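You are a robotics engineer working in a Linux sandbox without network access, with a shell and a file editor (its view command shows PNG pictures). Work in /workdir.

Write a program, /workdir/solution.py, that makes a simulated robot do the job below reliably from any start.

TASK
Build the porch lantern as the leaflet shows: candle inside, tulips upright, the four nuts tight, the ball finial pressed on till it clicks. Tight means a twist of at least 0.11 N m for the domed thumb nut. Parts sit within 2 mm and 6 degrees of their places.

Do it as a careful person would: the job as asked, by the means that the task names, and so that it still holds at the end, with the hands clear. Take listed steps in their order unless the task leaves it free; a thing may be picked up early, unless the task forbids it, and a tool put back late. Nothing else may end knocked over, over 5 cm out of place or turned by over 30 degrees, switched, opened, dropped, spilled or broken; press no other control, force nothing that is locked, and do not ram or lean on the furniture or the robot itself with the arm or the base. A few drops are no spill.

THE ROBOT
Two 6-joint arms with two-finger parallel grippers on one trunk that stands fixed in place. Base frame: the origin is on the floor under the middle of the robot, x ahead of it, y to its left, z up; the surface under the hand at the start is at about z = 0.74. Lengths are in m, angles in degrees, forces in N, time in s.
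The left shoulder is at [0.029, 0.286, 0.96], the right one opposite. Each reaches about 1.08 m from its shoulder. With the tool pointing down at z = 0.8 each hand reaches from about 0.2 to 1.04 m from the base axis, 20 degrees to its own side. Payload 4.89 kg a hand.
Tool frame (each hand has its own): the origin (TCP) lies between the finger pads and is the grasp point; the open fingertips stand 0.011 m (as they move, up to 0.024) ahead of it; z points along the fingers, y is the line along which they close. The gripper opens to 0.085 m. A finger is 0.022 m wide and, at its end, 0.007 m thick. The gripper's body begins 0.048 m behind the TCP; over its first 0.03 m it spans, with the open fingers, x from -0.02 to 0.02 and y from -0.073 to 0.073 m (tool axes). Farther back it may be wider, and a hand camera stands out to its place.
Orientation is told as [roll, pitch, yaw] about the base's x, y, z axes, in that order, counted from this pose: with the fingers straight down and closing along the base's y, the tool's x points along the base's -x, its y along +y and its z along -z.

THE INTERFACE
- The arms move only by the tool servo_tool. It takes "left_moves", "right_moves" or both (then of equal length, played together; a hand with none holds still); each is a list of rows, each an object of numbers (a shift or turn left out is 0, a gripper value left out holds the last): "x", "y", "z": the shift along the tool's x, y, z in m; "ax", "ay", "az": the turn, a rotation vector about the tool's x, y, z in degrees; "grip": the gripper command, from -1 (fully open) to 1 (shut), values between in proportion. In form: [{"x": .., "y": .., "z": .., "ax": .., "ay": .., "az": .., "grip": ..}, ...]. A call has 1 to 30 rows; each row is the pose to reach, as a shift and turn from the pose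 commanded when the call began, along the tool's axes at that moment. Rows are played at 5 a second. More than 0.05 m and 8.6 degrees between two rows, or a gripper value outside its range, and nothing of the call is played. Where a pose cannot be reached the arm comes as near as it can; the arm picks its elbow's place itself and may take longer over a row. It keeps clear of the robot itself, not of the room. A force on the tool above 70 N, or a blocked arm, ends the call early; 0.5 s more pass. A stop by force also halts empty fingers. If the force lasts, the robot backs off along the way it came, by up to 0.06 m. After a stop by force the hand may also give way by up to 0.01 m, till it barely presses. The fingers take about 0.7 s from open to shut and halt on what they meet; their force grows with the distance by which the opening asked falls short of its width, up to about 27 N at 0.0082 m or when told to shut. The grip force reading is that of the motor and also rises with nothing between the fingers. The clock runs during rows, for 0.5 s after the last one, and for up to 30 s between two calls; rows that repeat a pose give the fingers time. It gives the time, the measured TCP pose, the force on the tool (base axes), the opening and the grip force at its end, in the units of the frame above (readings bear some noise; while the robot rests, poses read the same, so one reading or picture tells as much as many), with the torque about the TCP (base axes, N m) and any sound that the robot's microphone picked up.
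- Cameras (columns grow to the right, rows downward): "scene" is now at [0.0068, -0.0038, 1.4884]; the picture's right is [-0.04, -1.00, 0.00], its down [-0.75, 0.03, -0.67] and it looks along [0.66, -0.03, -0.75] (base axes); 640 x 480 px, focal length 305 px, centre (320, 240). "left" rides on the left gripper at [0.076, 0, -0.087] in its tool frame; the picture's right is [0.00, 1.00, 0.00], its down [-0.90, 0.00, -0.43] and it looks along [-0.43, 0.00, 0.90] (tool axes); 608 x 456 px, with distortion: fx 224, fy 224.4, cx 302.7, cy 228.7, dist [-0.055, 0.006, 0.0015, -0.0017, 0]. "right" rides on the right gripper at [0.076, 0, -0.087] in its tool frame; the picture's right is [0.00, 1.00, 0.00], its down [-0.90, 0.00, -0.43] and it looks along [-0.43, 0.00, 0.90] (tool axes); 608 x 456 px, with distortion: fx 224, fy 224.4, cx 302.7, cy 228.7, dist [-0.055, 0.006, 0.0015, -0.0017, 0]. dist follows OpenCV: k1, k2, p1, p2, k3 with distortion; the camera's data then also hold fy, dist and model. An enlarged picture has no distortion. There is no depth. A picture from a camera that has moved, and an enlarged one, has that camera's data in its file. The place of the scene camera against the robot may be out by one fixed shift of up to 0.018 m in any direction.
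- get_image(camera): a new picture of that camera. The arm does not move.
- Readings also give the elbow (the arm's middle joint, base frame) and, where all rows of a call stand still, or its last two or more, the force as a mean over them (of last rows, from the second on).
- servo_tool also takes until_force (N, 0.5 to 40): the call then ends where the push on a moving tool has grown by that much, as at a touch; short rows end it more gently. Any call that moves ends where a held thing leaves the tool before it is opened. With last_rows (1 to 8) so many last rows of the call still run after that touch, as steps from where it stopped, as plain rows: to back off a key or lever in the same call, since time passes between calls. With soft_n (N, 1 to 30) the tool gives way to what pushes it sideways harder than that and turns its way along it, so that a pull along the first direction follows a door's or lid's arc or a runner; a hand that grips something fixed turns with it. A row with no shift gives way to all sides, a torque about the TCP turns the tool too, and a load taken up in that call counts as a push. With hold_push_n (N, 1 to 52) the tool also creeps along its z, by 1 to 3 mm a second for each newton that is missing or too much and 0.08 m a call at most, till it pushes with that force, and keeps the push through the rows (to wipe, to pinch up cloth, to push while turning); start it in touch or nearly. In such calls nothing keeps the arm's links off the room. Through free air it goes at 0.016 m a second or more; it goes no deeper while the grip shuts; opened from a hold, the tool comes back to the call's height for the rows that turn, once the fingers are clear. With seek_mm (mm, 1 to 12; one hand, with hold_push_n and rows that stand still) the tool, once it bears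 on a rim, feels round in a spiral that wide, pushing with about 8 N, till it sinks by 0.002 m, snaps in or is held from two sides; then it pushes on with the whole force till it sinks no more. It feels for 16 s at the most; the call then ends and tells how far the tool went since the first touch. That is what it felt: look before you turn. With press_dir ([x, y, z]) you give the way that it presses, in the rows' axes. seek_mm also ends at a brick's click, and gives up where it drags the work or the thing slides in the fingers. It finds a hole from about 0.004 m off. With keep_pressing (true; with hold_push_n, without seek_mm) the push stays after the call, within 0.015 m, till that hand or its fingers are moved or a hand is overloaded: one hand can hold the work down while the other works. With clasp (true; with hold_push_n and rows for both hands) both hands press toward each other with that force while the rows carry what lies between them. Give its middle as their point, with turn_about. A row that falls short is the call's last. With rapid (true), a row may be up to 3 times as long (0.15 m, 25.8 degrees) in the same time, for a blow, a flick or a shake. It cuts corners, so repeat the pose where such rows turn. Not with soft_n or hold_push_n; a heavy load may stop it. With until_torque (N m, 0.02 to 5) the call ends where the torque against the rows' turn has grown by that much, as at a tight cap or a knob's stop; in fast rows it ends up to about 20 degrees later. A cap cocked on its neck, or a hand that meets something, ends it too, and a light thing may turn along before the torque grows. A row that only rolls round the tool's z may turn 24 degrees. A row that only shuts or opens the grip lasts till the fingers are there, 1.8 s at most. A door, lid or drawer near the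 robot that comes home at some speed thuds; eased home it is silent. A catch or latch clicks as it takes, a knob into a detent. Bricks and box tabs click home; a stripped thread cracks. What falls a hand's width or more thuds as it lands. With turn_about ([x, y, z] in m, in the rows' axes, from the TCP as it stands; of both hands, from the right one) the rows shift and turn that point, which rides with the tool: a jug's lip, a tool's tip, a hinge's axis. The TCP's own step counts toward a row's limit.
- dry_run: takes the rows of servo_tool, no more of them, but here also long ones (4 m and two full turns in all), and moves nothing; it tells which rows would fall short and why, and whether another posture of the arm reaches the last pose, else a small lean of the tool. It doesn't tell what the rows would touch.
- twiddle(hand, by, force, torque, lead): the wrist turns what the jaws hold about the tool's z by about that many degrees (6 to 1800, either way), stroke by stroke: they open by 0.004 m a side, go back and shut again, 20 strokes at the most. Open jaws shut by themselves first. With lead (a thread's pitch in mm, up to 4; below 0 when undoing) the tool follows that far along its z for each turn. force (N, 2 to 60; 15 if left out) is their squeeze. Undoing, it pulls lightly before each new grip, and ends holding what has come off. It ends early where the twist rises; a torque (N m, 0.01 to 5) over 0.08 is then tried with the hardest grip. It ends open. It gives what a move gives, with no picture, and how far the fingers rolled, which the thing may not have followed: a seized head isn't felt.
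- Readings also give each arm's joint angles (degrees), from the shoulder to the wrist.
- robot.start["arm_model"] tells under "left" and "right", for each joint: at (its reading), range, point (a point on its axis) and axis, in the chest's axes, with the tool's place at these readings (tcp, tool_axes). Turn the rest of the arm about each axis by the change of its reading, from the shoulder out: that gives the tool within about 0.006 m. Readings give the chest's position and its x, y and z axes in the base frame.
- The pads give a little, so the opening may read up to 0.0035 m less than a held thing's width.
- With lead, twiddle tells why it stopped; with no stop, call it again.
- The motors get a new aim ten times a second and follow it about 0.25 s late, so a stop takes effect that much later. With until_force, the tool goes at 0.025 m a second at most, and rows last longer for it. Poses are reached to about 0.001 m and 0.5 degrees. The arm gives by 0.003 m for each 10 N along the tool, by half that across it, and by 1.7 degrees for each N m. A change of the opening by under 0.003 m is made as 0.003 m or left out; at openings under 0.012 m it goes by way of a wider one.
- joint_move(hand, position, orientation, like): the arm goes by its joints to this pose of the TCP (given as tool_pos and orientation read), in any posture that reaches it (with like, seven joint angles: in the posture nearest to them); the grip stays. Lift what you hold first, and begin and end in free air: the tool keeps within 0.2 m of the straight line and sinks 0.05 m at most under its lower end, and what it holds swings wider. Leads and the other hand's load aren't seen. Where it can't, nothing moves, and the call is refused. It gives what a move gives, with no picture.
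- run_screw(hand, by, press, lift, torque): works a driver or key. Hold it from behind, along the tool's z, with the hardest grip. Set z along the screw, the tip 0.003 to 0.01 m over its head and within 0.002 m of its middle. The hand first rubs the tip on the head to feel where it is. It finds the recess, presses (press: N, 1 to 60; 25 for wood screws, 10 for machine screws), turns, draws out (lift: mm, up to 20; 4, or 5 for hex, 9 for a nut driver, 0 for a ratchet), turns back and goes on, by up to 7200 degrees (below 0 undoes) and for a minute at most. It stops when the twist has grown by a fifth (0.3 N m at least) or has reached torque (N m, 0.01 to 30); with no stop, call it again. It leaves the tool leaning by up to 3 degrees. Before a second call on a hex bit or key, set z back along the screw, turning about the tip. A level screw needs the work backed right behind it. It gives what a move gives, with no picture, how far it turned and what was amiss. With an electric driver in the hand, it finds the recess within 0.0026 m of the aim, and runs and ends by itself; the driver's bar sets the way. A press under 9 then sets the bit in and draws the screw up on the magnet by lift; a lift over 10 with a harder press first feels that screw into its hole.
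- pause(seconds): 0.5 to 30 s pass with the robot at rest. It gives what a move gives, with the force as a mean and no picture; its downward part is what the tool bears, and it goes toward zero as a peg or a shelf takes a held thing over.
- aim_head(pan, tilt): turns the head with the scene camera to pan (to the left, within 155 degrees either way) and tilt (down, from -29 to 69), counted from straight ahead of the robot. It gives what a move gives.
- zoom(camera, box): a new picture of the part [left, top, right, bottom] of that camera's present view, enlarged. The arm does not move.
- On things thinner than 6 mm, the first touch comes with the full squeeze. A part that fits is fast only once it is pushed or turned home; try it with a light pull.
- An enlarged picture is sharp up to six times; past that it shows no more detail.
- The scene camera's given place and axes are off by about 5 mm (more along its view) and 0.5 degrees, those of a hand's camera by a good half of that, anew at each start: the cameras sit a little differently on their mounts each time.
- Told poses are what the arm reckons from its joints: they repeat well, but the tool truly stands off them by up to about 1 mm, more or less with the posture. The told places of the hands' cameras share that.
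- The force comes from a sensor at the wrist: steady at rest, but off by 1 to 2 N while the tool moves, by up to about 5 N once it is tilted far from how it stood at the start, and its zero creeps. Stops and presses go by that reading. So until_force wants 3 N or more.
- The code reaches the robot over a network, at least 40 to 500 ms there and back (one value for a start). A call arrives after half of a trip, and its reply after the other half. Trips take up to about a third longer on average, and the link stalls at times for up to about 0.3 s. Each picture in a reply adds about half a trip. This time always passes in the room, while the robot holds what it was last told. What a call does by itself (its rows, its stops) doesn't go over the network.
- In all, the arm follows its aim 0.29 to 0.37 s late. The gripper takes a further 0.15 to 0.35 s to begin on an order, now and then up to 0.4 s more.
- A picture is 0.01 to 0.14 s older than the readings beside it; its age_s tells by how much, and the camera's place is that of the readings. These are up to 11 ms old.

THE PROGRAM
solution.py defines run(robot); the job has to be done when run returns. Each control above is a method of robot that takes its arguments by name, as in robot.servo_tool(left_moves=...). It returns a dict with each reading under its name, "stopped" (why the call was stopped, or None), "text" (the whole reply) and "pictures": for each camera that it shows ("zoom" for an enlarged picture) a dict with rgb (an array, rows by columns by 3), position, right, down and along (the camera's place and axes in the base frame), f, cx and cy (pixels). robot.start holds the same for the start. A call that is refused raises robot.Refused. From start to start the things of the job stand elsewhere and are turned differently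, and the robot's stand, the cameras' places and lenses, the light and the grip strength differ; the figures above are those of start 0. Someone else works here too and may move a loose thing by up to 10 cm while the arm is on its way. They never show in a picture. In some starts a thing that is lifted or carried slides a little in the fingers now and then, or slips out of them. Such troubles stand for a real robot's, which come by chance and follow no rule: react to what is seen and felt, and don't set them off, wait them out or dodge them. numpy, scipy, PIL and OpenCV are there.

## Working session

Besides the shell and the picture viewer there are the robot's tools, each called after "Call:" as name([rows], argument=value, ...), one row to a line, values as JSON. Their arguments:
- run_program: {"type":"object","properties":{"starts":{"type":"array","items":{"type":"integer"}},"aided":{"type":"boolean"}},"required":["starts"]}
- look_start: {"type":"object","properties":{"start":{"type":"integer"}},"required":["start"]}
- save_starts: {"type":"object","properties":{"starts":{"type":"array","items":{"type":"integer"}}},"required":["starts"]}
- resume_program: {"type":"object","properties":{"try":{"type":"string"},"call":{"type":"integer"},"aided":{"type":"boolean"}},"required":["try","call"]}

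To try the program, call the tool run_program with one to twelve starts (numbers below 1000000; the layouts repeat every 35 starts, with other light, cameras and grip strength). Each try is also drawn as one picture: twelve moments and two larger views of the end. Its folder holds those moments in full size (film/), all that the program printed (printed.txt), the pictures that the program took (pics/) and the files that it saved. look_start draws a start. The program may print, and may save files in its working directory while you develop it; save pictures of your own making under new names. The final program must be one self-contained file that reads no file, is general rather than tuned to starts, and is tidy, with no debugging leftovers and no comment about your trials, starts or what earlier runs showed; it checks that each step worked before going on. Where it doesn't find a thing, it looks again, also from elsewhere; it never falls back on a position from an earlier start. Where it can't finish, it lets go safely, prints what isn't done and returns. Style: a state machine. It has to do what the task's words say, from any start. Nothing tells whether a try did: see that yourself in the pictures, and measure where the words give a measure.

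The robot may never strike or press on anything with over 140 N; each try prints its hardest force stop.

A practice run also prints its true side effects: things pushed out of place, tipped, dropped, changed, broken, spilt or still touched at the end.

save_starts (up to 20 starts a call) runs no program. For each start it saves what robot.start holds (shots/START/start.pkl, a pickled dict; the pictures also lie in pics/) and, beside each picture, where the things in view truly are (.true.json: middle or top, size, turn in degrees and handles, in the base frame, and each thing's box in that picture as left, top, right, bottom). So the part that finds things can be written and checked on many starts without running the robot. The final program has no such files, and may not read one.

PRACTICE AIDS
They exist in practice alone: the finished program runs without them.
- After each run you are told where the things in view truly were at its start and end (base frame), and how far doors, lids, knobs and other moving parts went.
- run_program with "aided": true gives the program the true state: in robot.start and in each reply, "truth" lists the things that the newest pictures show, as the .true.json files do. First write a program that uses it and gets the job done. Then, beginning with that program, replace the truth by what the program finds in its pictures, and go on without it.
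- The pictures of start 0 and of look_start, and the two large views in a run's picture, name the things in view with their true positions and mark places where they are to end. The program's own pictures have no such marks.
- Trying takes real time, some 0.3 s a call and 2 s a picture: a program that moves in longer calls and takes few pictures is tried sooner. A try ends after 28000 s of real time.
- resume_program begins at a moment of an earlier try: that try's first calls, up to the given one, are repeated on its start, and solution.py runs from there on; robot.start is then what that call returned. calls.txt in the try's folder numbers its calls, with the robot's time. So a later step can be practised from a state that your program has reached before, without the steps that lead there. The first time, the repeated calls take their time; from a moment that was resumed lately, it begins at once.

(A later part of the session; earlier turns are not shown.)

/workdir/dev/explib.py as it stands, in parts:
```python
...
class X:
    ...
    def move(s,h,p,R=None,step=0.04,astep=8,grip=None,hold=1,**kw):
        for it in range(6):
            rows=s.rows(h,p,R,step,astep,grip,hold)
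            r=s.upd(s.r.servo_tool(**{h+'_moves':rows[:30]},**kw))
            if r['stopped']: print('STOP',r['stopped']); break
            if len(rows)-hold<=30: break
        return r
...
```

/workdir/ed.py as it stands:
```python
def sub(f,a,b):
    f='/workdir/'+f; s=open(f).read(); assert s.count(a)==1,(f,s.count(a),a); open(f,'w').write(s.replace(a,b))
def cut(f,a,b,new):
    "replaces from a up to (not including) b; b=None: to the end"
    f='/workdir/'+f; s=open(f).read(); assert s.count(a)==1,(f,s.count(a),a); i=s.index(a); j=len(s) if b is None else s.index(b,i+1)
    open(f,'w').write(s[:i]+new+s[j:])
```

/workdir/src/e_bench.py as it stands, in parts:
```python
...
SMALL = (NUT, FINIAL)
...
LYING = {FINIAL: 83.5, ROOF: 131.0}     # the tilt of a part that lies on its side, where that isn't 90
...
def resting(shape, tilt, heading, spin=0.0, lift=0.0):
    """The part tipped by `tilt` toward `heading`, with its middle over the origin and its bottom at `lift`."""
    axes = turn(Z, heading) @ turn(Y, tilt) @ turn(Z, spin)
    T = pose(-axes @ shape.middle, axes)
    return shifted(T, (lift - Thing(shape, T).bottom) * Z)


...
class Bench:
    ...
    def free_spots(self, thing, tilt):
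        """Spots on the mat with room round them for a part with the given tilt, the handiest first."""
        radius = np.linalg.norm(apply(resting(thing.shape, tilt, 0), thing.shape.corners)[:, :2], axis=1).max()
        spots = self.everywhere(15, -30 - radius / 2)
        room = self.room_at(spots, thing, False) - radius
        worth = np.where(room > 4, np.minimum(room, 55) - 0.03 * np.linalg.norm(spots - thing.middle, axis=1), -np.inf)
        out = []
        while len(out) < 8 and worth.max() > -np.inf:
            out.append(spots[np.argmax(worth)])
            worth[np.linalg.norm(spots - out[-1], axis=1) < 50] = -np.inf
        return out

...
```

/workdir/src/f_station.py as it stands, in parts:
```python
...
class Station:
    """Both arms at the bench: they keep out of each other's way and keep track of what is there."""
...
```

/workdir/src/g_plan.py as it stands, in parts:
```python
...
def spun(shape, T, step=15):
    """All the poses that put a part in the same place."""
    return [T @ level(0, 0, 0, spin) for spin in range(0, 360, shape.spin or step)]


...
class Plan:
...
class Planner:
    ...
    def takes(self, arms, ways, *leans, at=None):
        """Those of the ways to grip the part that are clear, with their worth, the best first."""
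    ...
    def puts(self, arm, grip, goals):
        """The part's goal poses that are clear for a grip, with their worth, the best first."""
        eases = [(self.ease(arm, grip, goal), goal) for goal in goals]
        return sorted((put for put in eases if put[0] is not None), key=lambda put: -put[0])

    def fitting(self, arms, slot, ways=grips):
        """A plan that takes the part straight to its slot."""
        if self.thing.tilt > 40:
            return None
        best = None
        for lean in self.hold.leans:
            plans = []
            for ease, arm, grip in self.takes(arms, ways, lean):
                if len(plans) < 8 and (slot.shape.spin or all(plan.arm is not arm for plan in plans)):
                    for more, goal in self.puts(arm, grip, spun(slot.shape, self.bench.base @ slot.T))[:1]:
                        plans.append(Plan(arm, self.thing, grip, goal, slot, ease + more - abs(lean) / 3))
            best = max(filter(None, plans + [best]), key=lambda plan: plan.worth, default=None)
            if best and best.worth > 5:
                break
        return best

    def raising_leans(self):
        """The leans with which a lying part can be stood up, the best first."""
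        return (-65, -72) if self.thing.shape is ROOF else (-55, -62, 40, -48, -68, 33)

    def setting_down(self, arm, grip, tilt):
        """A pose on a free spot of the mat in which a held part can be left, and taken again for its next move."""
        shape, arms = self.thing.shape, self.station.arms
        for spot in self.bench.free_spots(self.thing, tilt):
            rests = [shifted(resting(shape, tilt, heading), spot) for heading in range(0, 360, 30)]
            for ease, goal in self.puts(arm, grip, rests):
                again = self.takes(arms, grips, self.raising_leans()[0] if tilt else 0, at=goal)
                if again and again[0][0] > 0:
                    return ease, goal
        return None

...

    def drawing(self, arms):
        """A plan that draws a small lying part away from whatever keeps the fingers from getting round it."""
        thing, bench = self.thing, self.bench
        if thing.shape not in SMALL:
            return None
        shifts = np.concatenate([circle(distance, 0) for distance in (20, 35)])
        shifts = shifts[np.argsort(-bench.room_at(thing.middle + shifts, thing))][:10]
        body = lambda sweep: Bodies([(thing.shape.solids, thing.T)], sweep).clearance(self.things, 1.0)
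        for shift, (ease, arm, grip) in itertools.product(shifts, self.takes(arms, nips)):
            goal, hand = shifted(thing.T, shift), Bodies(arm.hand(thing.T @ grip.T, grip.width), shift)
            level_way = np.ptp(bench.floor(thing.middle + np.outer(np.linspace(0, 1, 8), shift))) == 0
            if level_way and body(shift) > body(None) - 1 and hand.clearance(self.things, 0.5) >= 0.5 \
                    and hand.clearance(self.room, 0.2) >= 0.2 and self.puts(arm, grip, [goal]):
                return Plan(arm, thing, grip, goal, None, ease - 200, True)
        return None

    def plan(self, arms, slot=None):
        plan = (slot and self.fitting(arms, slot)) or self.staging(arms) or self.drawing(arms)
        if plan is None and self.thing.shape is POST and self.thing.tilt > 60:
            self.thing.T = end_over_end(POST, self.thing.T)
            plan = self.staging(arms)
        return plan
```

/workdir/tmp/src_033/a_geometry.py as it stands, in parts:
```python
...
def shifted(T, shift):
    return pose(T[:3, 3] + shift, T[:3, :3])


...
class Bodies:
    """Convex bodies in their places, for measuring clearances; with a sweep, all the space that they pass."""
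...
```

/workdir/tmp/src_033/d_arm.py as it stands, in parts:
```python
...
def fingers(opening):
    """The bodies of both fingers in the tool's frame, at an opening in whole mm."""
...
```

```bash
cd /workdir; cat src/d_arm.py; cat dev/mc.py; cat dev/fake.py
```

```text
# ---------------------------------------------------------------- the arms

class Trouble(Exception):
    """A step did not work out; the state machine recovers and tries again."""


DOWN = np.diag([-1.0, 1.0, -1.0])
WIDE = 85.0
DETOURS = np.random.default_rng(0).normal(0, (20, 18, 22, 22, 15, 0), (50, 6))     # offsets of the joints


def upright(yaw):
    """Tool axes with the fingers straight down."""
    return turn(Z, yaw) @ DOWN


def fingertip(opening):
    """How far the fingertips stand ahead of the TCP."""
    return float(np.sqrt(57.5 ** 2 - (opening / 2 - 5.5) ** 2)) - 33.0


def prism(half_width, section):
    return Solid([(x, y, z) for x in (-half_width, half_width) for y, z in section])


HAND = [Solid(np.r_[rectangle(20, 18, -48), rectangle(21, 38, -70),
                    circle(42, -88, count=8), circle(41, -160, count=8)]),
        box((-58, -30), (-19, 19), (-126, -81)), box((30, 75), (-8, 8), (-129, -100)),
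        box((60, 102), (-16, 16), (-124, -79))]
PLINTH = [box((-300, 160), (-600, 600), (0, 788))]
WRIST = [Solid(np.r_[circle(42, -160, count=8), circle(42, -300, count=8)])]


@lru_cache(maxsize=None)
def fingers(opening):
    """The bodies of both fingers in the tool's frame, at an opening in whole mm."""
    y, tip = opening / 2, fingertip(opening)
    ky, kz = np.interp(opening, (0, 45, 85), (57, 63, 63)), np.interp(opening, (0, 45, 85), (-67, -79, -90))
    pieces = [(11, [(y, tip), (y + 7.5, tip), (y + 7.5, tip - 38), (y, tip - 38)]),
              (8, [(y + 7, tip - 5), (y + 14.5, tip - 8), (y + 14.5, tip - 38), (y + 7, tip - 38)]),
              (14, [(y + 1, tip - 40), (y + 14, tip - 37), (y + 32, tip - 45), (y + 33, tip - 56), (y + 1, tip - 50)]),
              (20, [(y + 1, tip - 44), (y + 14, tip - 42), (20, -85), (6, -80)]),
              (14, [(y + 19, tip - 51), (y + 33, tip - 49), (ky + 7, kz + 3), (ky, kz - 8), (ky - 8, kz - 3)])]
    return [prism(half, [(side * a, b) for a, b in points]) for half, points in pieces for side in (-1, 1)]


@lru_cache(maxsize=None)
def tube(radius, start, end):
    return [Solid(np.r_[circle(radius, start, count=8), circle(radius, end, count=8)])]


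class Chain:
    """An arm's joints, and the way to reach a pose in the posture that it starts in."""

    def __init__(self, start, side):
        model, used = start["arm_model"][side], [0, 1, 3, 4, 5, 6]
        chest = pose(1000 * np.array(start["chest position"]), np.array(start["chest axes"]).T)
        self.at, self.ranges = np.array(model["at"])[used], np.array(model["range"])[used]
        self.points = apply(chest, 1000 * np.array(model["point"])[used])
        self.axes = unit(np.array(model["axis"])[used] @ chest[:3, :3].T)
        self.tool = chest @ pose(1000 * np.array(model["tcp"]), np.array(model["tool_axes"]).T)
        self.length = (self.tool[:3, 3] - self.points[4]) @ self.tool[:3, 2]
        self.roll_sense = np.sign(self.axes[5] @ self.tool[:3, 2])

    def solve(self, T):
        """Joint angles and the arm's bodies, from the wrist back to the foot, for a tool pose; None out of reach."""
        (foot, shoulder, elbow, wrist, _, _), (up, n, _, _, bend, _) = self.points, self.axes
        home = self.tool[:3, 3] - self.length * self.tool[:3, 2]
        goal = T[:3, 3] - self.length * T[:3, 2]
        aside, radius = (home - foot) @ n, norm(cross(goal - foot, up))
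        if radius < abs(aside) + 50:
            return None
        slant = np.degrees(np.arccos(aside / radius)) * np.sign(signed_angle(n, home - foot, up))
        pan = wrap(signed_angle(n, goal - foot, up) - slant)
        panned = turn(up, pan)
        goal, R = foot + panned.T @ (goal - foot), panned.T @ T[:3, :3]
        new_bend = unit(cross(n, R[:, 2])) * np.sign(cross(n, self.tool[:3, 2]) @ bend)
        knuckle = goal - ((home - wrist) @ bend) * new_bend
        upper, fore, span = (v - (v @ n) * n for v in (elbow - shoulder, wrist - elbow, knuckle - shoulder))
        cosine = (span @ span - upper @ upper - fore @ fore) / (2 * norm(upper) * norm(fore))
        if abs(cosine) > 0.97:
            return None
        was = signed_angle(upper, fore, n)
        flex = np.degrees(np.arccos(cosine)) * np.sign(was) - was
        lift = signed_angle(upper + turn(n, flex) @ fore, span, n)
        pitch = signed_angle(bend, new_bend, n)
        carried = turn(n, pitch) @ self.tool[:3, :3]
        sway = signed_angle(carried[:, 2], R[:, 2], new_bend)
        roll = signed_angle(turn(new_bend, sway) @ carried[:, 0], R[:, 0], R[:, 2]) * self.roll_sense
        senses = [1, 1, np.sign(self.axes[2] @ n), np.sign(self.axes[3] @ n), 1, 1]
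        angles = self.at + np.array([pan, lift, flex, pitch - lift - flex, sway, roll]) * senses
        angles[5] = wrap(angles[5])
        elbow = shoulder + turn(n, lift) @ upper + ((wrist - shoulder) @ n) * n
        wrist = knuckle + ((wrist - knuckle) @ n) * n
        inner = shoulder + turn(n, lift) @ upper
        links = []
        for a, b, radius, beyond in ((knuckle, goal, 44, 62), (wrist, knuckle, 44, 62), (wrist, elbow, 48, 45),
                                     (elbow, inner, 64, 52), (shoulder, inner, 65, 0), (shoulder, foot, 77, 77)):
            place = pose(foot + panned @ (a - foot), panned @ swing(Z, b - a))
            links.append((tube(radius, -beyond, round(norm(b - a))), place))
        return angles, links + [(tube(85, -400, 80), pose(foot))]

    def tool_at(self, angles):
        T = self.tool
        for point, axis, angle in zip(self.points[::-1], self.axes[::-1], (angles - self.at)[::-1]):
            R = turn(axis, angle)
            T = pose(point - R @ point, R) @ T
        return T

    def sweep(self, first, last):
        """Tool poses, one row apart, as the joints go evenly from the first angles to the last."""
        shares = np.linspace(0, 1, 25)
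        marks = [self.tool_at(first + share * (last - first)) for share in shares]
        rows = np.cumsum([1e-9] + [max(np.divide(gap(a, b), (40, 7))) + 1e-9 for a, b in zip(marks, marks[1:])])
        shares = np.interp(np.linspace(0, rows[-1], math.ceil(rows[-1]) + 1)[1:], rows, shares)
        return [self.tool_at(first + share * (last - first)) for share in shares]

    def allows(self, angles, margin=8.0):
        return bool(np.all((angles > self.ranges[:, 0] + margin) & (angles < self.ranges[:, 1] - margin))
                    and 22 < angles[4] < 158)


class Arm:
    def __init__(self, robot, readings, side):
        self.robot, self.readings, self.side = robot, readings, side
        self.sign = 1 if side == "left" else -1
        self.chain = Chain(robot.start, side)
        self.lens = lens_of(robot.start["pictures"][side])
        self.mount = inverse(self.T) @ told_pose(self.lens)
        self.correction, self.calibrated = np.eye(4), False
        self.cast = np.zeros(3, np.float32)
        self.home = None        # where it waits while the other arm works
        self.held = None        # a Thing, with its pose in the tool's frame
        self.taken = None       # that pose as it was when the part was gripped, or when it last slid
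        self.barred = []        # poses that it has lately failed to get to
        self.heard = ""

    def read(self, name):
        return np.asarray(self.readings[f"{self.side}_{name}"], float)

    @property
    def T(self):
        axes = Rotation.from_euler("xyz", self.read("orientation"), degrees=True).as_matrix() @ DOWN
        return pose(1000 * self.read("tool_pos"), axes)

    @property
    def opening(self):
        return 1000 * float(self.read("opening"))

    @property
    def force(self):
        return self.read("ft_force")

    @property
    def clicked(self):
        return "snap" in self.heard or "click" in self.heard

    def call(self, name, **arguments):
        try:
            reply = getattr(self.robot, name)(**arguments)
        except self.robot.Refused as refusal:
            raise Trouble(f"{name} was refused: {refusal}")
        self.readings.update(reply)
        self.heard += str(reply.get("heard", ""))
        return reply

    def play(self, poses, opening=None, **options):
        """Runs through tool poses, one per row. Returns why it stopped early, or None."""
        poses = list(poses)
        while poses:
            back, rows = inverse(self.T), []
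            while poses and len(rows) < 30:
                step = back @ poses[0]
                twist = rotvec(step[:3, :3])
                if rows and norm(twist) > 150:
                    break
                poses.pop(0)
                rows.append(dict(zip(("x", "y", "z", "ax", "ay", "az"), map(float, np.r_[step[:3, 3] / 1000, twist]))))
                if opening is not None:
                    rows[-1]["grip"] = float(np.clip(1 - 2 * opening / WIDE, -1, 1))
            reply = self.call("servo_tool", **{f"{self.side}_moves": rows}, **options)
            if reply["stopped"]:
                return reply["stopped"]
            if poses and not np.less(gap(self.T, poses[0]), (49.5, 8.5)).all():
                note("CUT", desc(self.T), desc(poses[0]), reply["text"][-200:])
                break
        return None

    def line(self, goal, step=30.0, start=None):
        start = self.T if start is None else start
        distance, angle = gap(start, goal)
        count = max(1, int(np.ceil(max(distance / step, angle / 7.0))))
        return [blend(start, goal, (k + 1) / count) for k in range(count)]

    def follow(self, poses):
        stop = self.play(poses)
        if stop:
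            raise Trouble(f"the {self.side} arm {stop}")

    def go(self, goal, step=30.0):
        """A straight move."""
        self.follow(self.line(goal, step) + [goal])

    def rise(self, height):
        """Goes straight up by a height, or by as much of it as the arm reaches."""
        goals = (shifted(self.T, share * height * Z) for share in (1, 0.85, 0.7, 0.55))
        self.go(next((T for T in goals if self.links(T)), shifted(self.T, 0.4 * height * Z)), 12)

    def settle(self, goal, tolerance):
        """Comes down on a pose again and again, until the readings agree with it sideways."""
        for _ in range(5):
            self.follow(self.line(shifted(goal, 3 * Z), 12.0) + [goal] * 2)
            if norm((self.T - goal)[:2, 3]) < tolerance:
                return

    def set_opening(self, opening):
        if abs(self.opening - opening) > 1.5 or self.held:
            self.play([self.T] * 3, opening)

    def shut_on(self, width):
        """Shuts the fingers: slowly up to a part's width, then with full force."""
        for opening in (width + 3, 0):
            self.play([self.T] * 3, opening)

    def parts(self, T):
        """All of the arm's bodies at a tool pose."""
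        solved = self.chain.solve(T)
        return self.hand(T, self.opening) + (solved[1] if solved else [])

    def links(self, T):
        """The bodies from wrist to elbow at a tool pose; None if the arm can't take it."""
        solved = self.chain.solve(T)
        if solved is None or not self.chain.allows(solved[0]):
            return None
        angles, links = solved
        if angles[2] > 120 and Bodies(links[:2] + [(HAND + WRIST, T)]).clearance(Bodies(links[4:]), 14, 14) < 14:
            return None
        return links[:4]

    def shuns(self, T):
        return any(distance < 70 and angle < 20 for distance, angle in (gap(T, P) for P in self.barred))

    def hand(self, T, opening):
        return [(fingers(round(opening)) + HAND + WRIST, T)]

    def fits(self, poses, obstacles, margin, droop=0.0):
        """Whether the arm keeps a margin to the obstacles at all the tool poses, even if its load slides down."""
        for T in poses:
            links = self.links(T)
            if links is None:
                return False
            drops = {0, droop} if self.held else ()
            load = [(self.held.shape.solids, shifted(T @ self.held.T, -drop * Z)) for drop in drops]
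            if Bodies(self.hand(T, self.opening) + load + links).clearance(obstacles, margin, margin) < margin:
                return False
        return True

    def perches(self, T, top, obstacles, margin, droop):
        """The poses straight over T, up to a height, at which the arm has room to swing away."""
        out, least = [], None
        for rise in np.arange(0, top - T[2, 3], 15):
            P = shifted(T, rise * Z)
            solved = self.chain.solve(P)
            if solved is None or (out and self.links(P) is None):
                break
            room = Bodies(solved[1][:4]).clearance(obstacles, 4)
            least = room - 2 if least is None else least
            if room < least:
                break
            if self.fits([P], obstacles, margin, droop):
                out.append(P)
        return out

    def crossings(self, ups, overs, height):
        """Ways from one of the first poses to one of the others: direct ones near a height, then roundabout ones."""
        nearest = lambda poses, z: int(np.argmin([abs(T[2, 3] - z) for T in poses]))
        pairs = dict.fromkeys((nearest(ups, height + extra), nearest(overs, height + extra))
                              for extra in (0, 20, 50, 90, 140, 200, 260, -60, -130, -400))
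        ends = [(ups[i], overs[j], self.chain.solve(ups[i])[0], self.chain.solve(overs[j])[0]) for i, j in pairs]
        for up, over, first, last in ends:
            yield [up] + self.chain.sweep(first, last)[:-1] + [over]
        for detour, (up, over, first, last) in zip(DETOURS, itertools.cycle(ends)):
            via = (first + last) / 2 + detour
            if self.chain.allows(via):
                yield [up] + self.chain.sweep(first, via) + self.chain.sweep(via, last)[:-1] + [over]

    def foothold(self, obstacles):
        """The present pose or, if the arm stands at one of its limits there, a pose close by where it doesn't."""
        T = self.T
        inward, plumb = unit((self.chain.points[1] - T[:3, 3]) * (1, 1, 0)), swing(T[:3, 2], -Z) @ T[:3, :3]
        near = (blend(shifted(T, size * way), pose(T[:3, 3] + size * way, plumb), share * size / 100)
                for size, share, way in itertools.product((3, 8, 16, 32), (0, 1), (inward, Z, -inward, -Z)))
        return T if self.links(T) else next((P for P in near if self.fits([P], obstacles, 0.5)), T)

    def route(self, goal, obstacles):
        """A way up, across and down to a pose that keeps as clear of the obstacles as it can."""
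        start, height = self.foothold(obstacles), max(self.T[2, 3], goal[2, 3])
        for margin, droop in [(14, 14)] * bool(self.held) + [(14, 0), (6, 0), (2, 0)]:
            ups, overs = (self.perches(T, height + 260, obstacles, margin, droop) for T in (start, goal))
            for way in self.crossings(ups, overs, height) if ups and overs else ():
                rise = self.line(way[0], 35, start) + way[:1] if way[0][2, 3] > start[2, 3] + 1 else []
                fall = way[-1:] + self.line(goal, 25, way[-1]) if way[-1][2, 3] > goal[2, 3] + 1 else []
                marks = itertools.chain(way, (blend(a, b, 0.5) for a, b in zip(way, way[1:])))
                if self.fits(marks, obstacles, margin, droop) and self.fits(fall, obstacles, 0.5):
                    return self.line(start) + rise + way[1:] + fall + [goal] * 3
        return None

    def travel(self, goal, obstacles):
        """Goes to a pose if there is a clear way to it, and tells whether it got there."""
        route = self.route(goal, obstacles)
        if route:
            self.follow(route)
            distance, angle = gap(self.T, goal)
            if (distance > 2 or angle > 1.5) and distance < 30 and angle < 15:
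                self.go(goal)
            if gap(self.T, goal)[0] < 4:
                return True
        note("FELL SHORT", bool(route), desc(self.T), desc(goal))
        self.barred.append(goal)
        return False

    def leaning(self, point, axes, angle):
        """The axes tipped so that the wrist comes nearer to the shoulder, for a longer reach."""
        return turn(unit(cross(Z, self.chain.points[0] - point)), angle) @ axes

    def look(self, points):
        """An enlarged picture that takes in the given points."""
        picture = zoom_on(self, self.side, self.lens, self.T @ self.mount, points)
        blockers = [(fingers(round(self.opening)) + HAND[:1], self.T, 1.5)]
        tool = pose(self.T[:3, 3], told_pose(picture)[:3, :3] @ self.mount[:3, :3].T)
        view = View(picture, tool @ self.mount, self.correction, blockers, self.cast)
        view.tool = tool
        return view


def lens_of(picture):
    return {"size": picture["rgb"].shape[1::-1], **{k: v for k, v in picture.items() if k != "rgb"}}


def zoom_on(arm, camera, lens, T, points):
    """An enlarged picture of points, by a camera at the pose T."""
    q = apply(inverse(T), np.reshape(points, (-1, 3)))
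    xy = np.clip(q[:, :2] / np.maximum(q[:, 2:], 10), -1.6, 1.6)
    k1, k2 = lens.get("dist", (0, 0))[:2]
    r2 = np.sum(xy ** 2, axis=1, keepdims=True)
    pixels = lens["f"] * xy * (1 + k1 * r2 + k2 * r2 ** 2) + (lens["cx"], lens["cy"])
    size = np.array(lens["size"], float)
    low, high = np.clip(pixels.min(axis=0), 0, size), np.clip(pixels.max(axis=0), 0, size)
    half = size * np.clip(np.max((high - low) / size), 1 / 6, 1) / 2
    middle = np.clip((low + high) / 2, half, size - half)
    edges = [int(round(v)) for v in (*(middle - half), *(middle + half))]
    return arm.call("zoom", camera=camera, box=edges)["pictures"]["zoom"]

"Monte-Carlo of the planner: a round part anywhere on or round the mat"
import sys; ARGS=sys.argv[1:]; sys.argv=sys.argv[:1]
exec(open("/workdir/dev/fake.py").read().split("if __name__")[0])
def stage(n,late,rng):
    job=Job(Fake(n)); JOB[0]=job; layout(n,job,rng); b=job.bench; b.surveyed=True
    for a in job.station.arms: job.station.park(a)
    steps=leaflet_order()
    if late:
        for st in steps[:5]:
            for sl in st: b.fitted.append(Thing(sl.shape,sl.T))
        b.loose=[t for t in b.loose if t.shape in (ROOF,NUT,FINIAL)]
    return job,{st[0].shape:st for st in steps}
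def sample_pose(b,shape,rng,gapmin):
    while True:
        p=apply(b.mat,(rng.uniform(-185,200),rng.uniform(-420,420),0)); p[2]=b.floor(p)
        tilt=90 if shape is NUT else rng.choice([83.5]*5+[rng.uniform(105,178)]) if shape is FINIAL else 0
        P=shifted(resting(shape,tilt,rng.uniform(0,360)),p)
        rests=b.rests(shape,P)
        if not rests: continue
        P=rests[0][0]; c=apply(P,shape.corners)
        if np.max(b.floor(c,1)-c[:,2])>1.5: continue
        room=Bodies([(shape.solids,P)]).clearance(Bodies(b.things()),60)
        if room>=gapmin and (room<25 or rng.random()<0.15): return P,room
def attempt(job,thing,slots):
    b=job.bench; ways=[]
    for k in range(5):
        plan=Planner(job.station,thing).plan(job.station.arms,slots[0])
        if plan is None: return False,ways
        if plan.slot: return True,ways
        ways.append('draw' if plan.drawn else 'tilt%.0f'%Thing(thing.shape,plan.goal).tilt); thing.T=unspun(thing.shape,plan.goal)
    return False,ways
if __name__=='__main__':
    seed=int(ARGS[0]); rng=np.random.default_rng(seed); t0=time.time(); res=[]
    shapes=[_SH[a] for a in ARGS[2:]]
    while time.time()-t0<float(ARGS[1]):
        n=int(rng.integers(35)); shape=shapes[rng.integers(len(shapes))]; job,slots=stage(n,shape not in (HOLDER,CANDLE),np.random.default_rng(n)); b=job.bench
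        b.loose.remove(next(t for t in b.loose if t.shape is shape))
        for _ in range(5):
            P,room=sample_pose(b,shape,rng,3); th=b.add(shape,P); ok,ways=attempt(job,th,slots[shape]); b.loose.remove(th)
            res.append((n,shape.name,P,room,ok,ways))
            if not ok:
                th=Thing(shape,P); near=min(b.things(),key=lambda x:Bodies([(shape.solids,P)]).clearance(Bodies([x]),100))[0]
                name=next((k for k,v in (('rack',PANEL_RACK),('peg',POST_PEG),('rest',FRAME_RESTS),*((s.name,s.solids) for s in _SH.values())) if v is near),'?')
                print(n,shape.name,apply(inverse(b.mat),th.middle).round(),'tilt %.0f head %.0f room %.1f'%(th.tilt,th.heading,room),name,ways,flush=True)
    pickle.dump(res,open(f'/workdir/tmp/mc{seed}.pkl','wb'))
    for s in shapes: print(s.name,sum(r[1]==s.name for r in res),'failed',sum(r[1]==s.name and not r[4] for r in res))
"""Kinematic dry run of the whole state machine on saved layouts (no vision, no physics)."""
exec(open("/workdir/dev/off.py").read())
import time,random
NAMES={'lantern base':BASE,'candle holder':HOLDER,'battery candle':CANDLE,'grooved corner post':POST,'tulip panel':PANEL,'lantern top frame':FRAME,'lantern roof':ROOF,'domed thumb nut':NUT,'ball finial':FINIAL}
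QUIET=[True]; LINES=[]
def note(*a,lead='  .'):
    t=' '.join([lead]+[str(x) for x in a]); LINES.append(t)
    if not QUIET[0]: print(t,flush=True)
def log(t): note(t,lead='#')
class Ref(Exception): pass
class Fake:
    Refused=Ref
    def __init__(s,n): s.start=pickle.load(open(f'/workdir/shots/{n}/start.pkl','rb')); s.rows=0; s.last={}
def layout(n,job,rng):
    seen={}
    for c in ('scene','left','right'):
        for t in json.load(open(f'/workdir/shots/{n}/pics/000_{c}.true.json'))['things']: seen[(t['name'],tuple(t['centre']))]=t
    T=list(seen.values()); b=job.bench
    fr=[t for t in T if 'frame' in t['name']][0]
    F=level(fr['centre'][0]*1000,fr['centre'][1]*1000,749,fr['yaw']+90); b.mat=F@MATOFF; b.leaflet=b.mat@LEAFOFF
    for t in T:
        sh=NAMES.get(t['name']); c=np.array(t['centre'])*1000
        if sh is BASE: b.base=level(c[0],c[1],749,t['yaw'])
        elif sh in SMALL: b.add(sh,shifted(resting(sh,LYING.get(sh,90),t['yaw']+90),(*c[:2],b.floor(c))))
        elif sh: b.add(sh,level(c[0],c[1],761 if sh is FRAME else b.floor(c,-10),t['yaw']+(90*rng.integers(4) if sh is POST else 0)))
    for sh in KIT:
        while b.missing(sh)>0:
            p=apply(b.mat,(rng.uniform(-170,120),rng.uniform(-380,380),0)); p[2]=b.floor(p)
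            P=shifted(resting(sh,LYING.get(sh,90) if sh in SMALL else 0,rng.uniform(0,360)),p)
            if Bodies([(sh.solids,P)]).clearance(Bodies(b.things()),30)>=18: b.add(sh,P)
_j=ck('024_start22',607) if glob.glob('/workdir/runs/024_start22/ck0607*') else load(sorted(glob.glob('/workdir/runs/024_start22/ck*'))[0])[0]
_j=load(sorted(glob.glob('/workdir/runs/024_start22/ck*'))[0])[0]
MATOFF=inverse(level(670,255,749,0))@_j.bench.mat; MATOFF[2,3]=0; LEAFOFF=inverse(_j.bench.mat)@_j.bench.leaflet
def play(self,poses,opening=None,**o):
    poses=list(poses); T=self.T; stop=None
    for P in poses:
        d,a=gap(T,P)
        if d>50 or a>8.6: raise Trouble(f'ROW TOO LONG {d:.0f} {a:.1f}')
        s=self.chain.solve(P)
        if s is None or not self.chain.allows(s[0],0): note('UNREACHABLE ROW',desc(P),lead='#'); break
        T=P; self.robot.rows+=1
    if o.get('until_force') and self.held and JOB[0].plan.slot:
        j=JOB[0]; floor=j.over_seat({NUT:6,FINIAL:0 if o['until_force']>20 else 5}.get(j.slot.shape,0))
        if T[2,3]<floor[2,3]: T=floor; stop='force'
        if o['until_force']>20: self.heard='snap'
    self.readings[self.side+'_tool_pos']=T[:3,3]/1000
    self.readings[self.side+'_orientation']=Rotation.from_matrix(T[:3,:3]@DOWN.T).as_euler('xyz',degrees=True)
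    if opening is not None: self.readings[self.side+'_opening']=(opening or JOB[0].plan.grip.width)/1000
    return stop
JOB=[None]
Arm.play=play; Arm.look=lambda s,p:type('V',(),{'blockers':[],'balance':lambda s,p:np.zeros(3,np.float32)})()
Station.measure=Station.measure_held=Station.measure_both=Station.find_lantern=lambda *a:None
Station.measure_fitted=lambda s,arm,slot:Fit(s.bench.base@slot.T,1,99,1)
Bench.verify=lambda *a:None
Job.twist=lambda *a,**k:True
Job.strain=lambda *a,**k:0.14
def calibrate(views,shape,guess,c):
    if len(views)<6: note('FEW CAL VIEWS',len(views),lead='#')
    return c,guess
Bench.search_base=lambda s,*a:s.base
Bench.refine_mat=Bench.search=lambda *a:None
Station.find_mat=lambda s:None
def dry(n,seed=0,tweak=None):
    r=Fake(n); job=JOB[0]=Job(r); rng=np.random.default_rng(seed); LINES.clear(); layout(n,job,rng)
    if tweak: tweak(job,rng)
    state=job.survey; t=time.time(); grasps=0
    while state:
        note(f'[{r.rows}] {state.__name__}',job.slot.shape.name if job.slot else '',job.plan.arm.side if job.plan else '',lead='')
        grasps+=state.__name__=='grasp'
        if grasps>70: log('LOOP'); break
        state=job.advance(state)
    bad=[l for l in LINES if l.startswith('#') and 'fitted' not in l and 'stands' not in l or 'SHORT' in l or ('] leave' in l and 'nut' not in l and 'finial' not in l)]
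    print(n,seed,'base',desc(job.bench.base)[[0,1,5]].round(),'rows',r.rows,'grasps',grasps,f'{time.time()-t:.0f}s',*[b[:110] for b in bad[:6]+bad[6:][-1:]],sep=' | ',flush=True)
    return job
if __name__=='__main__':
    import warnings; warnings.simplefilter('ignore')
    if sys.argv[1]=='v': QUIET[0]=False; sys.argv.pop(1)
    for a in sys.argv[1:]: dry(*map(int,a.split(':')))
```

```bash
cd /workdir; cat src/a_geometry.py; cat dev/s1.py; cat build.sh; cat dev/off.py; cat dev/e7.py
```

```text
# ---------------------------------------------------------------- geometry (mm, degrees)

X, Y, Z = np.eye(3)


def turn(axis, angle=1.0):
    """Rotation matrix for a turn about an axis, by the angle times the axis' length."""
    return cv2.Rodrigues(np.radians(np.asarray(axis, float) * angle))[0]


def pose(place=(0, 0, 0), axes=None):
    out = np.eye(4)
    out[:3, 3] = place
    if axes is not None:
        out[:3, :3] = axes
    return out


def level(x, y, z, yaw=0.0):
    return pose((x, y, z), turn(Z, yaw))


def inverse(T):
    return pose(-T[:3, :3].T @ T[:3, 3], T[:3, :3].T)


def apply(T, points):
    return np.asarray(points, float) @ T[:3, :3].T + T[:3, 3]


def shifted(T, shift):
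    return pose(T[:3, 3] + shift, T[:3, :3])


def moved(T, x=0.0, y=0.0, z=0.0):
    """The pose shifted along its own axes."""
    return T @ pose((x, y, z))


def unit(v):
    v = np.asarray(v, float)
    return v / np.sqrt((v * v).sum(axis=-1, keepdims=True) + 1e-24)


def norm(v):
    return math.hypot(*v)


def cross(a, b):
    return np.array([a[1] * b[2] - a[2] * b[1], a[2] * b[0] - a[0] * b[2], a[0] * b[1] - a[1] * b[0]], float)


def rotvec(R):
    return Rotation.from_matrix(R).as_rotvec(degrees=True)


def angle_between(a, b):
    return math.degrees(math.atan2(norm(cross(a, b)), np.dot(a, b)))


def signed_angle(a, b, axis):
    """The turn about a unit axis that brings a in line with b."""
    return math.degrees(math.atan2(cross(a, b) @ axis, a @ b - (a @ axis) * (b @ axis)))


def yaw_of(T):
    return float(np.degrees(np.arctan2(T[1, 0], T[0, 0])))


def wrap(angle, period=360.0):
    return (angle + period / 2) % period - period / 2


def swing(a, b):
    """The smallest rotation that takes direction a to direction b."""
    axis = cross(a, b)
    if norm(axis) < 1e-9:
        axis = cross(a, X if abs(unit(a)[0]) < 0.9 else Y)
    return turn(axis, angle_between(a, b) / norm(axis))


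def blend(A, B, share):
    step = rotvec(B[:3, :3] @ A[:3, :3].T)
    return pose(A[:3, 3] + share * (B[:3, 3] - A[:3, 3]), turn(step, share) @ A[:3, :3])


def gap(A, B):
    """Distance and angle between two poses."""
    return norm(A[:3, 3] - B[:3, 3]), norm(rotvec(A[:3, :3].T @ B[:3, :3]))


def rectangle(hx, hy, z, centre=(0, 0)):
    return np.array([(centre[0] + sx * hx, centre[1] + sy * hy, z)
                     for sx, sy in ((1, 1), (-1, 1), (-1, -1), (1, -1))], float)


def circle(r, z, centre=(0, 0), count=16):
    a = np.arange(count) * 2 * np.pi / count
    return np.c_[centre[0] + r * np.cos(a), centre[1] + r * np.sin(a), np.full(count, float(z))]


class Solid:
    """A convex body."""

    def __init__(self, corners):
        self.corners = np.asarray(corners, float)
        planes = ConvexHull(self.corners).equations
        self.planes = planes[np.unique(planes.round(5), axis=0, return_index=True)[1]]

    def distance(self, points):
        """Distance of points from the body: exact over its faces, too small near its edges."""
        return (points @ self.planes[:, :3].T + self.planes[:, 3]).max(axis=-1)

    def hides(self, points, eye, grow):
        """Which points the body, grown by a margin, hides from the eye."""
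        start = points @ self.planes[:, :3].T + self.planes[:, 3] - grow
        slope = (eye - points) @ self.planes[:, :3].T
        slope[np.abs(slope) < 1e-9] = 1e-9
        meet = -start / slope
        enter = np.where(slope < 0, meet, 0).max(axis=1)
        leave = np.where(slope > 0, meet, 1).min(axis=1)
        return np.maximum(enter, 0) < np.minimum(leave, 1)


def box(xs, ys, zs):
    return Solid([(x, y, z) for x in xs for y in ys for z in zs])


class Bodies:
    """Convex bodies in their places, for measuring clearances; with a sweep, all the space that they pass."""

    def __init__(self, placed, sweep=None):
        self.items = [(apply(T, s.corners), s.planes[:, :3] @ T[:3, :3].T, T[:3, :3].T)
                      for solids, T in placed for s in solids]
        if sweep is not None:
            self.items = [(np.concatenate([corners, corners + sweep]), faces, np.concatenate([axes, [unit(sweep)]]))
                          for corners, faces, axes in self.items]
        self.low = np.array([c.min(axis=0) for c, _, _ in self.items]).reshape(-1, 3)
        self.high = np.array([c.max(axis=0) for c, _, _ in self.items]).reshape(-1, 3)

    def clearance(self, other, enough, least=-np.inf):
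        """The smallest gap to the other bodies (negative in overlap), told up to `enough`."""
        rough = np.maximum(self.low[:, None] - other.high, other.low - self.high[:, None]).max(axis=2)
        best = enough
        for flat in np.argsort(rough, axis=None):
            i, j = divmod(flat, len(other.items))
            if rough[i, j] >= best or best < least:
                break
            (a, a_faces, a_axes), (b, b_faces, b_axes) = self.items[i], other.items[j]
            p, q = a_axes[:, None], np.concatenate([b_axes, a_axes[3:]])
            across = (p[..., (1, 2, 0)] * q[:, (2, 0, 1)] - p[..., (2, 0, 1)] * q[:, (1, 2, 0)]).reshape(-1, 3)
            across = across[(across * across).sum(axis=1) > 0.002]
            axes = np.concatenate([a_faces, b_faces, unit(across), [unit(a.mean(axis=0) - b.mean(axis=0))]]).T
            on_a, on_b = a @ axes, b @ axes
            apart = np.maximum(on_a.min(axis=0) - on_b.max(axis=0), on_b.min(axis=0) - on_a.max(axis=0))
            best = min(best, max(apart.max(), rough[i, j]))
        return best

"stress: takes round parts again and again and drops them at the mat's edge or close by other things"
LIMIT=globals().get('LIMIT',2600)
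def log(text): note(text,lead='#')
class Stress(Job):
    def setup(s,seed):
        s.rng=np.random.default_rng(seed); s.phase=0; s.queue=[HOLDER,CANDLE]*2; s.spots={}; s.bad=[]; s.results=[]; s.troubles=0; s.how={}
        s.slots={st[0].shape:st[0] for st in leaflet_order()}
    def clearing(s): return False
    def done(s,ok,shape):
        tag=s.how.get(shape,'laid'); s.results.append((shape.name,ok,s.setbacks)); note('TRIAL',shape.name,tag,ok,s.setbacks,lead='##')
        if not ok or s.setbacks>=2.5: print('ok but' if ok else 'FAIL',shape.name,tag,'call',s.station.arms[0].robot.n,s.setbacks)
        s.queue.pop(0); s.setbacks=s.hunts=0; s.station.unbar()
    def choose(s):
        b=s.bench
        if s.station.readings['time']>LIMIT: return s.finish
        if s.phase==0 and not s.queue: s.phase=1
        if s.phase==1:
            s.steps=[x for x in s.steps if x]
            if s.setbacks>5 or s.hunts>1:
                sh=s.steps.pop(0)[0].shape; print('FAIL building',sh.name,s.how.get(sh),s.station.arms[0].robot.n); KIT[sh]-=b.missing(sh); s.setbacks=s.hunts=0; b.lost=[]
            if s.steps[0][0].shape is not NUT: return Job.choose(s)
            s.phase=2; s.queue=[FINIAL,NUT,ROOF]+[FINIAL,NUT,NUT,FINIAL,NUT,ROOF]*9
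        if not s.queue: return s.finish
        shape=s.queue[0]; s.slot=s.slots[shape]; s.plan=None
        things=[t for t in b.loose if t.shape is shape and all(norm(t.middle-p)>15 for p in s.bad)]
        spot=s.spots.get(shape); thing=min(things,key=lambda t:norm(t.middle-spot),default=None) if spot is not None else (things or [None])[0]
        if s.setbacks>5 or (s.hunts>=1 and b.missing(shape)) or (not things and not b.missing(shape)):
            s.done(False,shape); b.lost=[]; s.spots.pop(shape,None); s.how.pop(shape,None)
            if b.missing(shape): KIT[shape]-=b.missing(shape)
            elif thing: s.bad.append(thing.middle)
            if shape is not NUT or len(things)<2: s.queue=[q for q in s.queue if q is not shape]
            return s.choose
        if b.lost or b.missing(shape): return s.hunt
        s.plan=Planner(s.station,thing).plan(s.station.arms,s.slot); s.spots[shape]=thing.middle
        if not s.plan:
            s.station.unbar(); b.lose(thing); s.setbacks+=2; raise Trouble(f'no way to take a {shape.name}')
        return s.locate
    def leave(s):
        s.spots[s.arm.held.shape]=apply(s.plan.goal,s.arm.held.shape.middle); return Job.leave(s)
    def carry(s):
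        if s.phase==1: return Job.carry(s)
        b,arm,rng=s.bench,s.arm,s.rng; shape=arm.held.shape; planner,grip=s.planner(); r=shape.radius*(0.8 if shape in SMALL else 0.85)
        things=Bodies(b.things())
        for attempt in range(3000):
            if attempt%600==0: edge=rng.random()<(0.5 if shape in SMALL else 0.7)
            p=np.array([rng.uniform(-175,185),rng.uniform(-400,400),0]); out=np.max(np.abs(p[:2])-MAT_HALF)
            if edge and not -3<out<r*0.7: continue
            if p[0]<-150 and shape is not NUT: continue
            tilt=0 if shape not in SMALL else rng.choice([50,62,70])
            G=shifted(resting(shape,tilt,rng.uniform(0,360)),apply(b.mat,p)+rng.choice([1,1,6,14] if tilt else [1])*Z)
            room=Bodies([(shape.solids,G)]).clearance(things,30)
            if room<5 or (not edge and room>14): continue
            if planner.puts(arm,grip,[G]): break
        else: raise Trouble('no stress spot')
        above=lambda h:shifted(G,h*Z)@inverse(arm.held.T)
        s.station.travel(arm,above(25)); arm.go(above(0),8); s.done(True,shape); s.let_go()
        s.how[shape]=('edge%.0f'%out) if edge else 'near%.0f'%room; note('SCATTER',shape.name,s.how[shape],apply(G,shape.middle),lead='##')
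        s.spots[shape]=apply(G,shape.middle); b.lose(Thing(shape,G))
        return s.hunt
    def report(s):
        print(len(s.results),'trials,',sum(not r[1] for r in s.results),'failed')
_Job=Job
def run(robot):
    seed=int(abs(robot.start['right_tool_pos'][0])*1e4)+int(robot.start['pictures']['scene']['rgb'].sum()%1000)
    global Job
    def make(r):
        global Job
        Job=_Job; j=Stress(r); j.setup(seed); return j
    if not globals().get('CKPT'): Job=make
    drive(robot,ckpt=globals().get('CKPT'))
#!/bin/bash
# build.sh [dev driver]: joins src (and a dev driver) into solution.py
cd /workdir; python3 - "$@" <<'P'
import sys,glob
parts=[open(f).read().strip('\n') for f in sorted(glob.glob('src/*.py'))+sys.argv[1:]]
open('solution.py','w').write('\n\n\n'.join(parts)+'\n')
P
python3 -c "import ast;ast.parse(open('/workdir/solution.py').read())"
import sys,glob,pickle,os
sys.path.insert(0,'/workdir')
from mont import mont
for _f in sorted(glob.glob('/workdir/src/*.py'))+['/workdir/dev/devlib.py']: exec(compile(open(_f).read(),_f,'exec'))
def draw(view,items,scale=1,others=()):
    im=cv2.resize(view.rgb[:,:,::-1],None,fx=scale,fy=scale,interpolation=cv2.INTER_CUBIC).copy()
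    for sh,T in items:
        l,px,n=outline(view,sh,T,others)
        for p in px:
            q=(p+.5)*scale-.5; cv2.circle(im,(int(round(q[0]*16)),int(round(q[1]*16))),14,(255,0,255),-1,cv2.LINE_AA,4)
    return im
import json
def picture(run,call):
    d=f'/workdir/runs/{run}'
    calls=[int(l.split()[0]) for l in open(d+'/calls.txt') if 'zoom' in l]
    fs=sorted(glob.glob(d+'/pics/*_zoom.json'),key=lambda f:int(os.path.basename(f).split('_')[0])); f=fs[calls.index(call)-len(calls)]
    p=json.load(open(f)); p['rgb']=cv2.imread(f[:-4]+'png')[:,:,::-1]; return p
def ck(run,n): return load(glob.glob(f'/workdir/runs/{run}/ck{n:04d}_*')[0])[0]
def shot(run,call,arm,opening=None):
    v=View(picture(run,call),arm.correction,arm.offset); v.tool=v.told@inverse(arm.mount)
    v.blockers=[(fingers(round(arm.opening if opening is None else opening))+HAND[:1],v.tool,1.5)]; return v
def crop(view,items,point,half=40,scale=4,others=()):
    im=draw(view,items,scale,others); p=((view.project(point)[0]+.5)*scale).astype(int); h=half*scale
    return np.pad(im,((h,h),(h,h),(0,0)))[max(p[1],0):max(p[1],0)+2*h,max(p[0],0):max(p[0],0)+2*h]
def run(robot):
    drive(robot,ckpt=globals().get('CKPT'))
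```

```bash
cd /workdir; python3 - <<'P'
from ed import *
f='src/g_plan.py'
cut(f,'    def fitting(self, arms, slot, ways=grips):','    def raising_leans(self):','''    def fitting(self, arms, slot, ways=grips, at=None):
        """A plan that takes the part straight to its slot."""
        if at is None and self.thing.tilt > 40:
            return None
        best = None
        for lean in self.hold.leans:
            plans = []
            for ease, arm, grip in self.takes(arms, ways, lean, at=at):
                if len(plans) < 8 and (slot.shape.spin or all(plan.arm is not arm for plan in plans)):
                    for more, goal in self.puts(arm, grip, spun(slot.shape, self.bench.base @ slot.T))[:1]:
                        plans.append(Plan(arm, self.thing, grip, goal, slot, ease + more - abs(lean) / 3))
            best = max(filter(None, plans + [best]), key=lambda plan: plan.worth, default=None)
            if best and best.worth > 5:
                break
        return best

''')
P
sed -n 1,30p ed.py; grep -n "def raising_leans" -B4 src/g_plan.py
```

```text
def sub(f,a,b):
    f='/workdir/'+f; s=open(f).read(); assert s.count(a)==1,(f,s.count(a),a); open(f,'w').write(s.replace(a,b))
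def cut(f,a,b,new):
    "replaces from a up to (not including) b; b=None: to the end"
    f='/workdir/'+f; s=open(f).read(); assert s.count(a)==1,(f,s.count(a),a); i=s.index(a); j=len(s) if b is None else s.index(b,i+1)
    open(f,'w').write(s[:i]+new+s[j:])
178-            if best and best.worth > 5:
179-                break
180-        return best
181-
182:    def raising_leans(self):
```

```bash
cd /workdir; python3 - <<'P'
from ed import *
f='src/g_plan.py'
cut(f,'    def setting_down(self, arm, grip, tilt):','    def drawing(self, arms):','''    def setting_down(self, arm, grip, tilt, slot=None):
        """A pose on a free spot of the mat in which a held part can be left, and taken again for its next move."""
        shape, arms, makeshift = self.thing.shape, self.station.arms, None
        fingertips = Bodies([(fingers(round(grip.gape)), resting(shape, tilt, 0) @ grip.T)]).low[:, 2].min()
        lift = np.clip(1 - fingertips, 0, 5) if tilt and shape in SMALL else 0.0
        for spot in self.bench.free_spots(self.thing, tilt):
            rests = [shifted(resting(shape, tilt, heading, lift=lift), spot) for heading in range(0, 360, 30)]
            for ease, goal in self.puts(arm, grip, rests):
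                again = self.takes(arms, grips, self.raising_leans()[0] if tilt else 0, at=goal)
                if again and again[0][0] > 0:
                    if tilt or slot is None or self.fitting(arms, slot, at=goal):
                        return ease, goal
                    makeshift = makeshift or (ease, goal)
                    break
        return makeshift

    def staging(self, arms, slot):
        """A plan that stands the part up on a free spot or, where it is too cramped for that, moves it there."""
        lying = LYING.get(self.thing.shape, 90.0)
        if self.thing.tilt < 40:
            rounds = [((0, 15, -15, 30, -30), 0.0)]
        else:
            rounds = [((lean,), 0.0) for lean in self.raising_leans()]
            rounds += [((lean, -lean), lying) for lean in (90, 75, 105, 120, 135, 150)]
            rounds += [((), lying)] * (self.thing.shape in SMALL)
        for rank, (leans, tilt) in enumerate(rounds):
            for ease, arm, grip in self.takes(arms, grips if leans else end_grips, *leans)[:4]:
                put = self.setting_down(arm, grip, tilt, slot)
                if put:
                    return Plan(arm, self.thing, grip, put[1], None, ease + put[0] - 100 - 3 * rank)
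        return None

''')
sub(f,'self.staging(arms) or self.drawing(arms)','self.staging(arms, slot) or self.drawing(arms)')
sub(f,'            plan = self.staging(arms)\n','            plan = self.staging(arms, slot)\n')
sub('src/e_bench.py','while len(out) < 8 and','while len(out) < 16 and')
sub('dev/fake.py','Station.measure=Station.measure_held=','Station.measure=lambda s,v,t:v\nStation.measure_held=')
P
cd dev; (OMP_NUM_THREADS=1 timeout 400 python3 mc.py 11 300 finial > ../tmp/mc11.txt 2>&1 &  OMP_NUM_THREADS=1 timeout 400 python3 mc.py 12 300 nut > ../tmp/mc12.txt 2>&1; wait); cat ../tmp/mc11.txt ../tmp/mc12.txt
```

```text
19 finial [-134.  328.   14.] tilt 156 head -153 room 20.9 nut ['draw', 'draw', 'draw', 'draw', 'draw']
19 finial [ 78. -96.  13.] tilt 130 head 174 room 17.8 rack ['draw', 'draw', 'draw', 'draw']
31 finial [170. 143.   2.] tilt 84 head -68 room 11.1 leaflet ['draw', 'draw', 'draw', 'draw', 'draw']
17 finial [184. 212.   2.] tilt 84 head -5 room 12.7 leaflet []
17 finial [-14.  90.  15.] tilt 174 head 29 room 12.3 base []
10 finial [-59.  90.  10.] tilt 84 head 35 room 6.9 nut []
13 finial [ 153. -236.   15.] tilt 174 head -2 room 39.5 rack ['draw', 'draw', 'draw', 'draw', 'draw']
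5 finial [ 128. -354.   11.] tilt 108 head -28 room 6.1 roof ['draw', 'draw', 'draw', 'tilt84', 'tilt0']
22 finial [  89. -209.   13.] tilt 138 head -140 room 3.5 rack []
10 finial [-165.  141.    5.] tilt 132 head 36 room 9.3 nut ['draw', 'draw', 'draw', 'draw', 'draw']
2 finial [-155.  -71.   15.] tilt 165 head 146 room 14.1 base []
19 finial [109. -54.  14.] tilt 177 head -155 room 16.6 base []
5 finial [178.  44.   2.] tilt 84 head 25 room 19.7 leaflet []
30 finial [ -52. -103.   10.] tilt 84 head -138 room 12.6 base []
6 finial [130.  53.  10.] tilt 84 head -108 room 12.3 base []
14 finial [ -9. 138.  13.] tilt 136 head -171 room 6.3 peg []
15 finial [110. 176.  13.] tilt 134 head -102 room 16.6 peg ['draw', 'draw', 'draw', 'tilt84', 'tilt0']
17 finial [ 30. -88.  10.] tilt 84 head 66 room 7.6 base []
7 finial [ 35. 109.  15.] tilt 174 head -64 room 22.5 peg ['draw', 'draw', 'draw', 'tilt84', 'tilt0']
25 finial [55. 81. 13.] tilt 142 head -29 room 12.0 base []
32 finial [-148.   -2.   10.] tilt 84 head 26 room 3.4 base []
4 finial [  60. -210.   15.] tilt 166 head -64 room 6.0 rack []
16 finial [ 18. -80.  10.] tilt 84 head 4 room 10.8 base []
0 finial [ 17. 103.  12.] tilt 118 head 161 room 5.6 nut []
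34 finial [163. 120.   5.] tilt 131 head -78 room 23.7 leaflet ['draw', 'draw', 'draw', 'draw', 'draw']
34 finial [ 64. -95.  10.] tilt 84 head 134 room 12.8 rack []
27 finial [ -3. -60.  13.] tilt 131 head -62 room 5.3 base []
27 finial [152.  20.  10.] tilt 84 head 132 room 13.3 base []
1 finial [126.  26.  14.] tilt 151 head -83 room 11.2 base []
1 finial [-56. -26.  13.] tilt 129 head 141 room 11.4 base []
18 finial [-19.  12.  10.] tilt 84 head -48 room 7.3 base []
13 finial [-165. -356.    5.] tilt 141 head 71 room 60.0 peg []
13 finial [154. 291.  15.] tilt 174 head 39 room 8.0 rest []
5 finial [112. 165.  15.] tilt 175 head -29 room 21.4 peg ['draw', 'draw', 'draw', 'tilt84', 'tilt0']
10 finial [-114. -351.   14.] tilt 150 head -167 room 60.0 peg ['draw', 'draw', 'draw', 'tilt84', 'tilt0']
30 finial [-175.  215.    2.] tilt 84 head -17 room 19.1 nut ['draw', 'draw', 'draw', 'draw', 'draw']
1 finial [  2. 302.  13.] tilt 140 head -133 room 3.5 rest []
finial 385 failed 37
21 nut [176. 125.   0.] tilt 90 head -46 room 10.2 leaflet []
26 nut [-169.  -83.    0.] tilt 90 head -57 room 10.8 base []
11 nut [139.   2.   8.] tilt 90 head 2 room 31.4 base []
17 nut [  23. -100.    8.] tilt 90 head 52 room 11.4 rack ['draw', 'draw', 'draw', 'tilt90', 'tilt0']
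28 nut [198. 202.   0.] tilt 90 head -169 room 3.9 leaflet []
28 nut [142. -43.   8.] tilt 90 head 102 room 24.9 base []
23 nut [ 196. -383.    0.] tilt 90 head -36 room 10.0 roof []
5 nut [172.  25.   0.] tilt 90 head 80 room 18.0 base []
30 nut [ -10. -206.    8.] tilt 90 head -165 room 3.7 rack []
33 nut [63. 82.  8.] tilt 90 head -20 room 12.7 base []
18 nut [153.  43.   8.] tilt 90 head 24 room 9.4 base []
9 nut [195.  47.   0.] tilt 90 head 61 room 7.6 leaflet []
4 nut [175. 121.   0.] tilt 90 head -44 room 12.1 leaflet ['draw', 'draw', 'draw', 'draw', 'draw']
4 nut [  -6. -110.    8.] tilt 90 head 122 room 4.9 rack []
25 nut [-170.  226.    0.] tilt 90 head -101 room 11.6 nut []
18 nut [186.  76.   0.] tilt 90 head 48 room 10.3 leaflet []
18 nut [  59. -110.    8.] tilt 90 head -153 room 4.8 rack []
6 nut [-45.  18.   8.] tilt 90 head 87 room 9.7 base []
18 nut [155.  89.   8.] tilt 90 head -159 room 22.6 base []
29 nut [27.  9.  8.] tilt 90 head -42 room 6.7 base []
29 nut [-51.  78.   8.] tilt 90 head -165 room 6.4 base []
6 nut [154. 307.   8.] tilt 90 head 39 room 5.2 rest []
15 nut [190. 219.   0.] tilt 90 head 120 room 5.9 nut []
11 nut [102.  66.   8.] tilt 90 head -15 room 15.6 base []
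11 nut [-16. 191.   8.] tilt 90 head 25 room 7.3 peg []
32 nut [-158.  -36.    8.] tilt 90 head 87 room 8.7 base []
2 nut [108. 310.   8.] tilt 90 head 54 room 6.9 rest []
13 nut [169. 144.   0.] tilt 90 head -152 room 9.6 leaflet ['draw', 'draw', 'draw', 'draw', 'tilt90']
30 nut [-88. -98.   8.] tilt 90 head -159 room 13.4 base []
2 nut [ -49. -112.    8.] tilt 90 head 21 room 5.9 rack []
18 nut [100. 101.   8.] tilt 90 head -40 room 3.4 base []
18 nut [177. 132.   0.] tilt 90 head 65 room 7.2 leaflet []
15 nut [ -57. -125.    8.] tilt 90 head 153 room 7.4 rack []
15 nut [  56. -104.    8.] tilt 90 head -16 room 5.8 base []
23 nut [-179.  367.    0.] tilt 90 head -131 room 24.7 nut []
nut 375 failed 35
```

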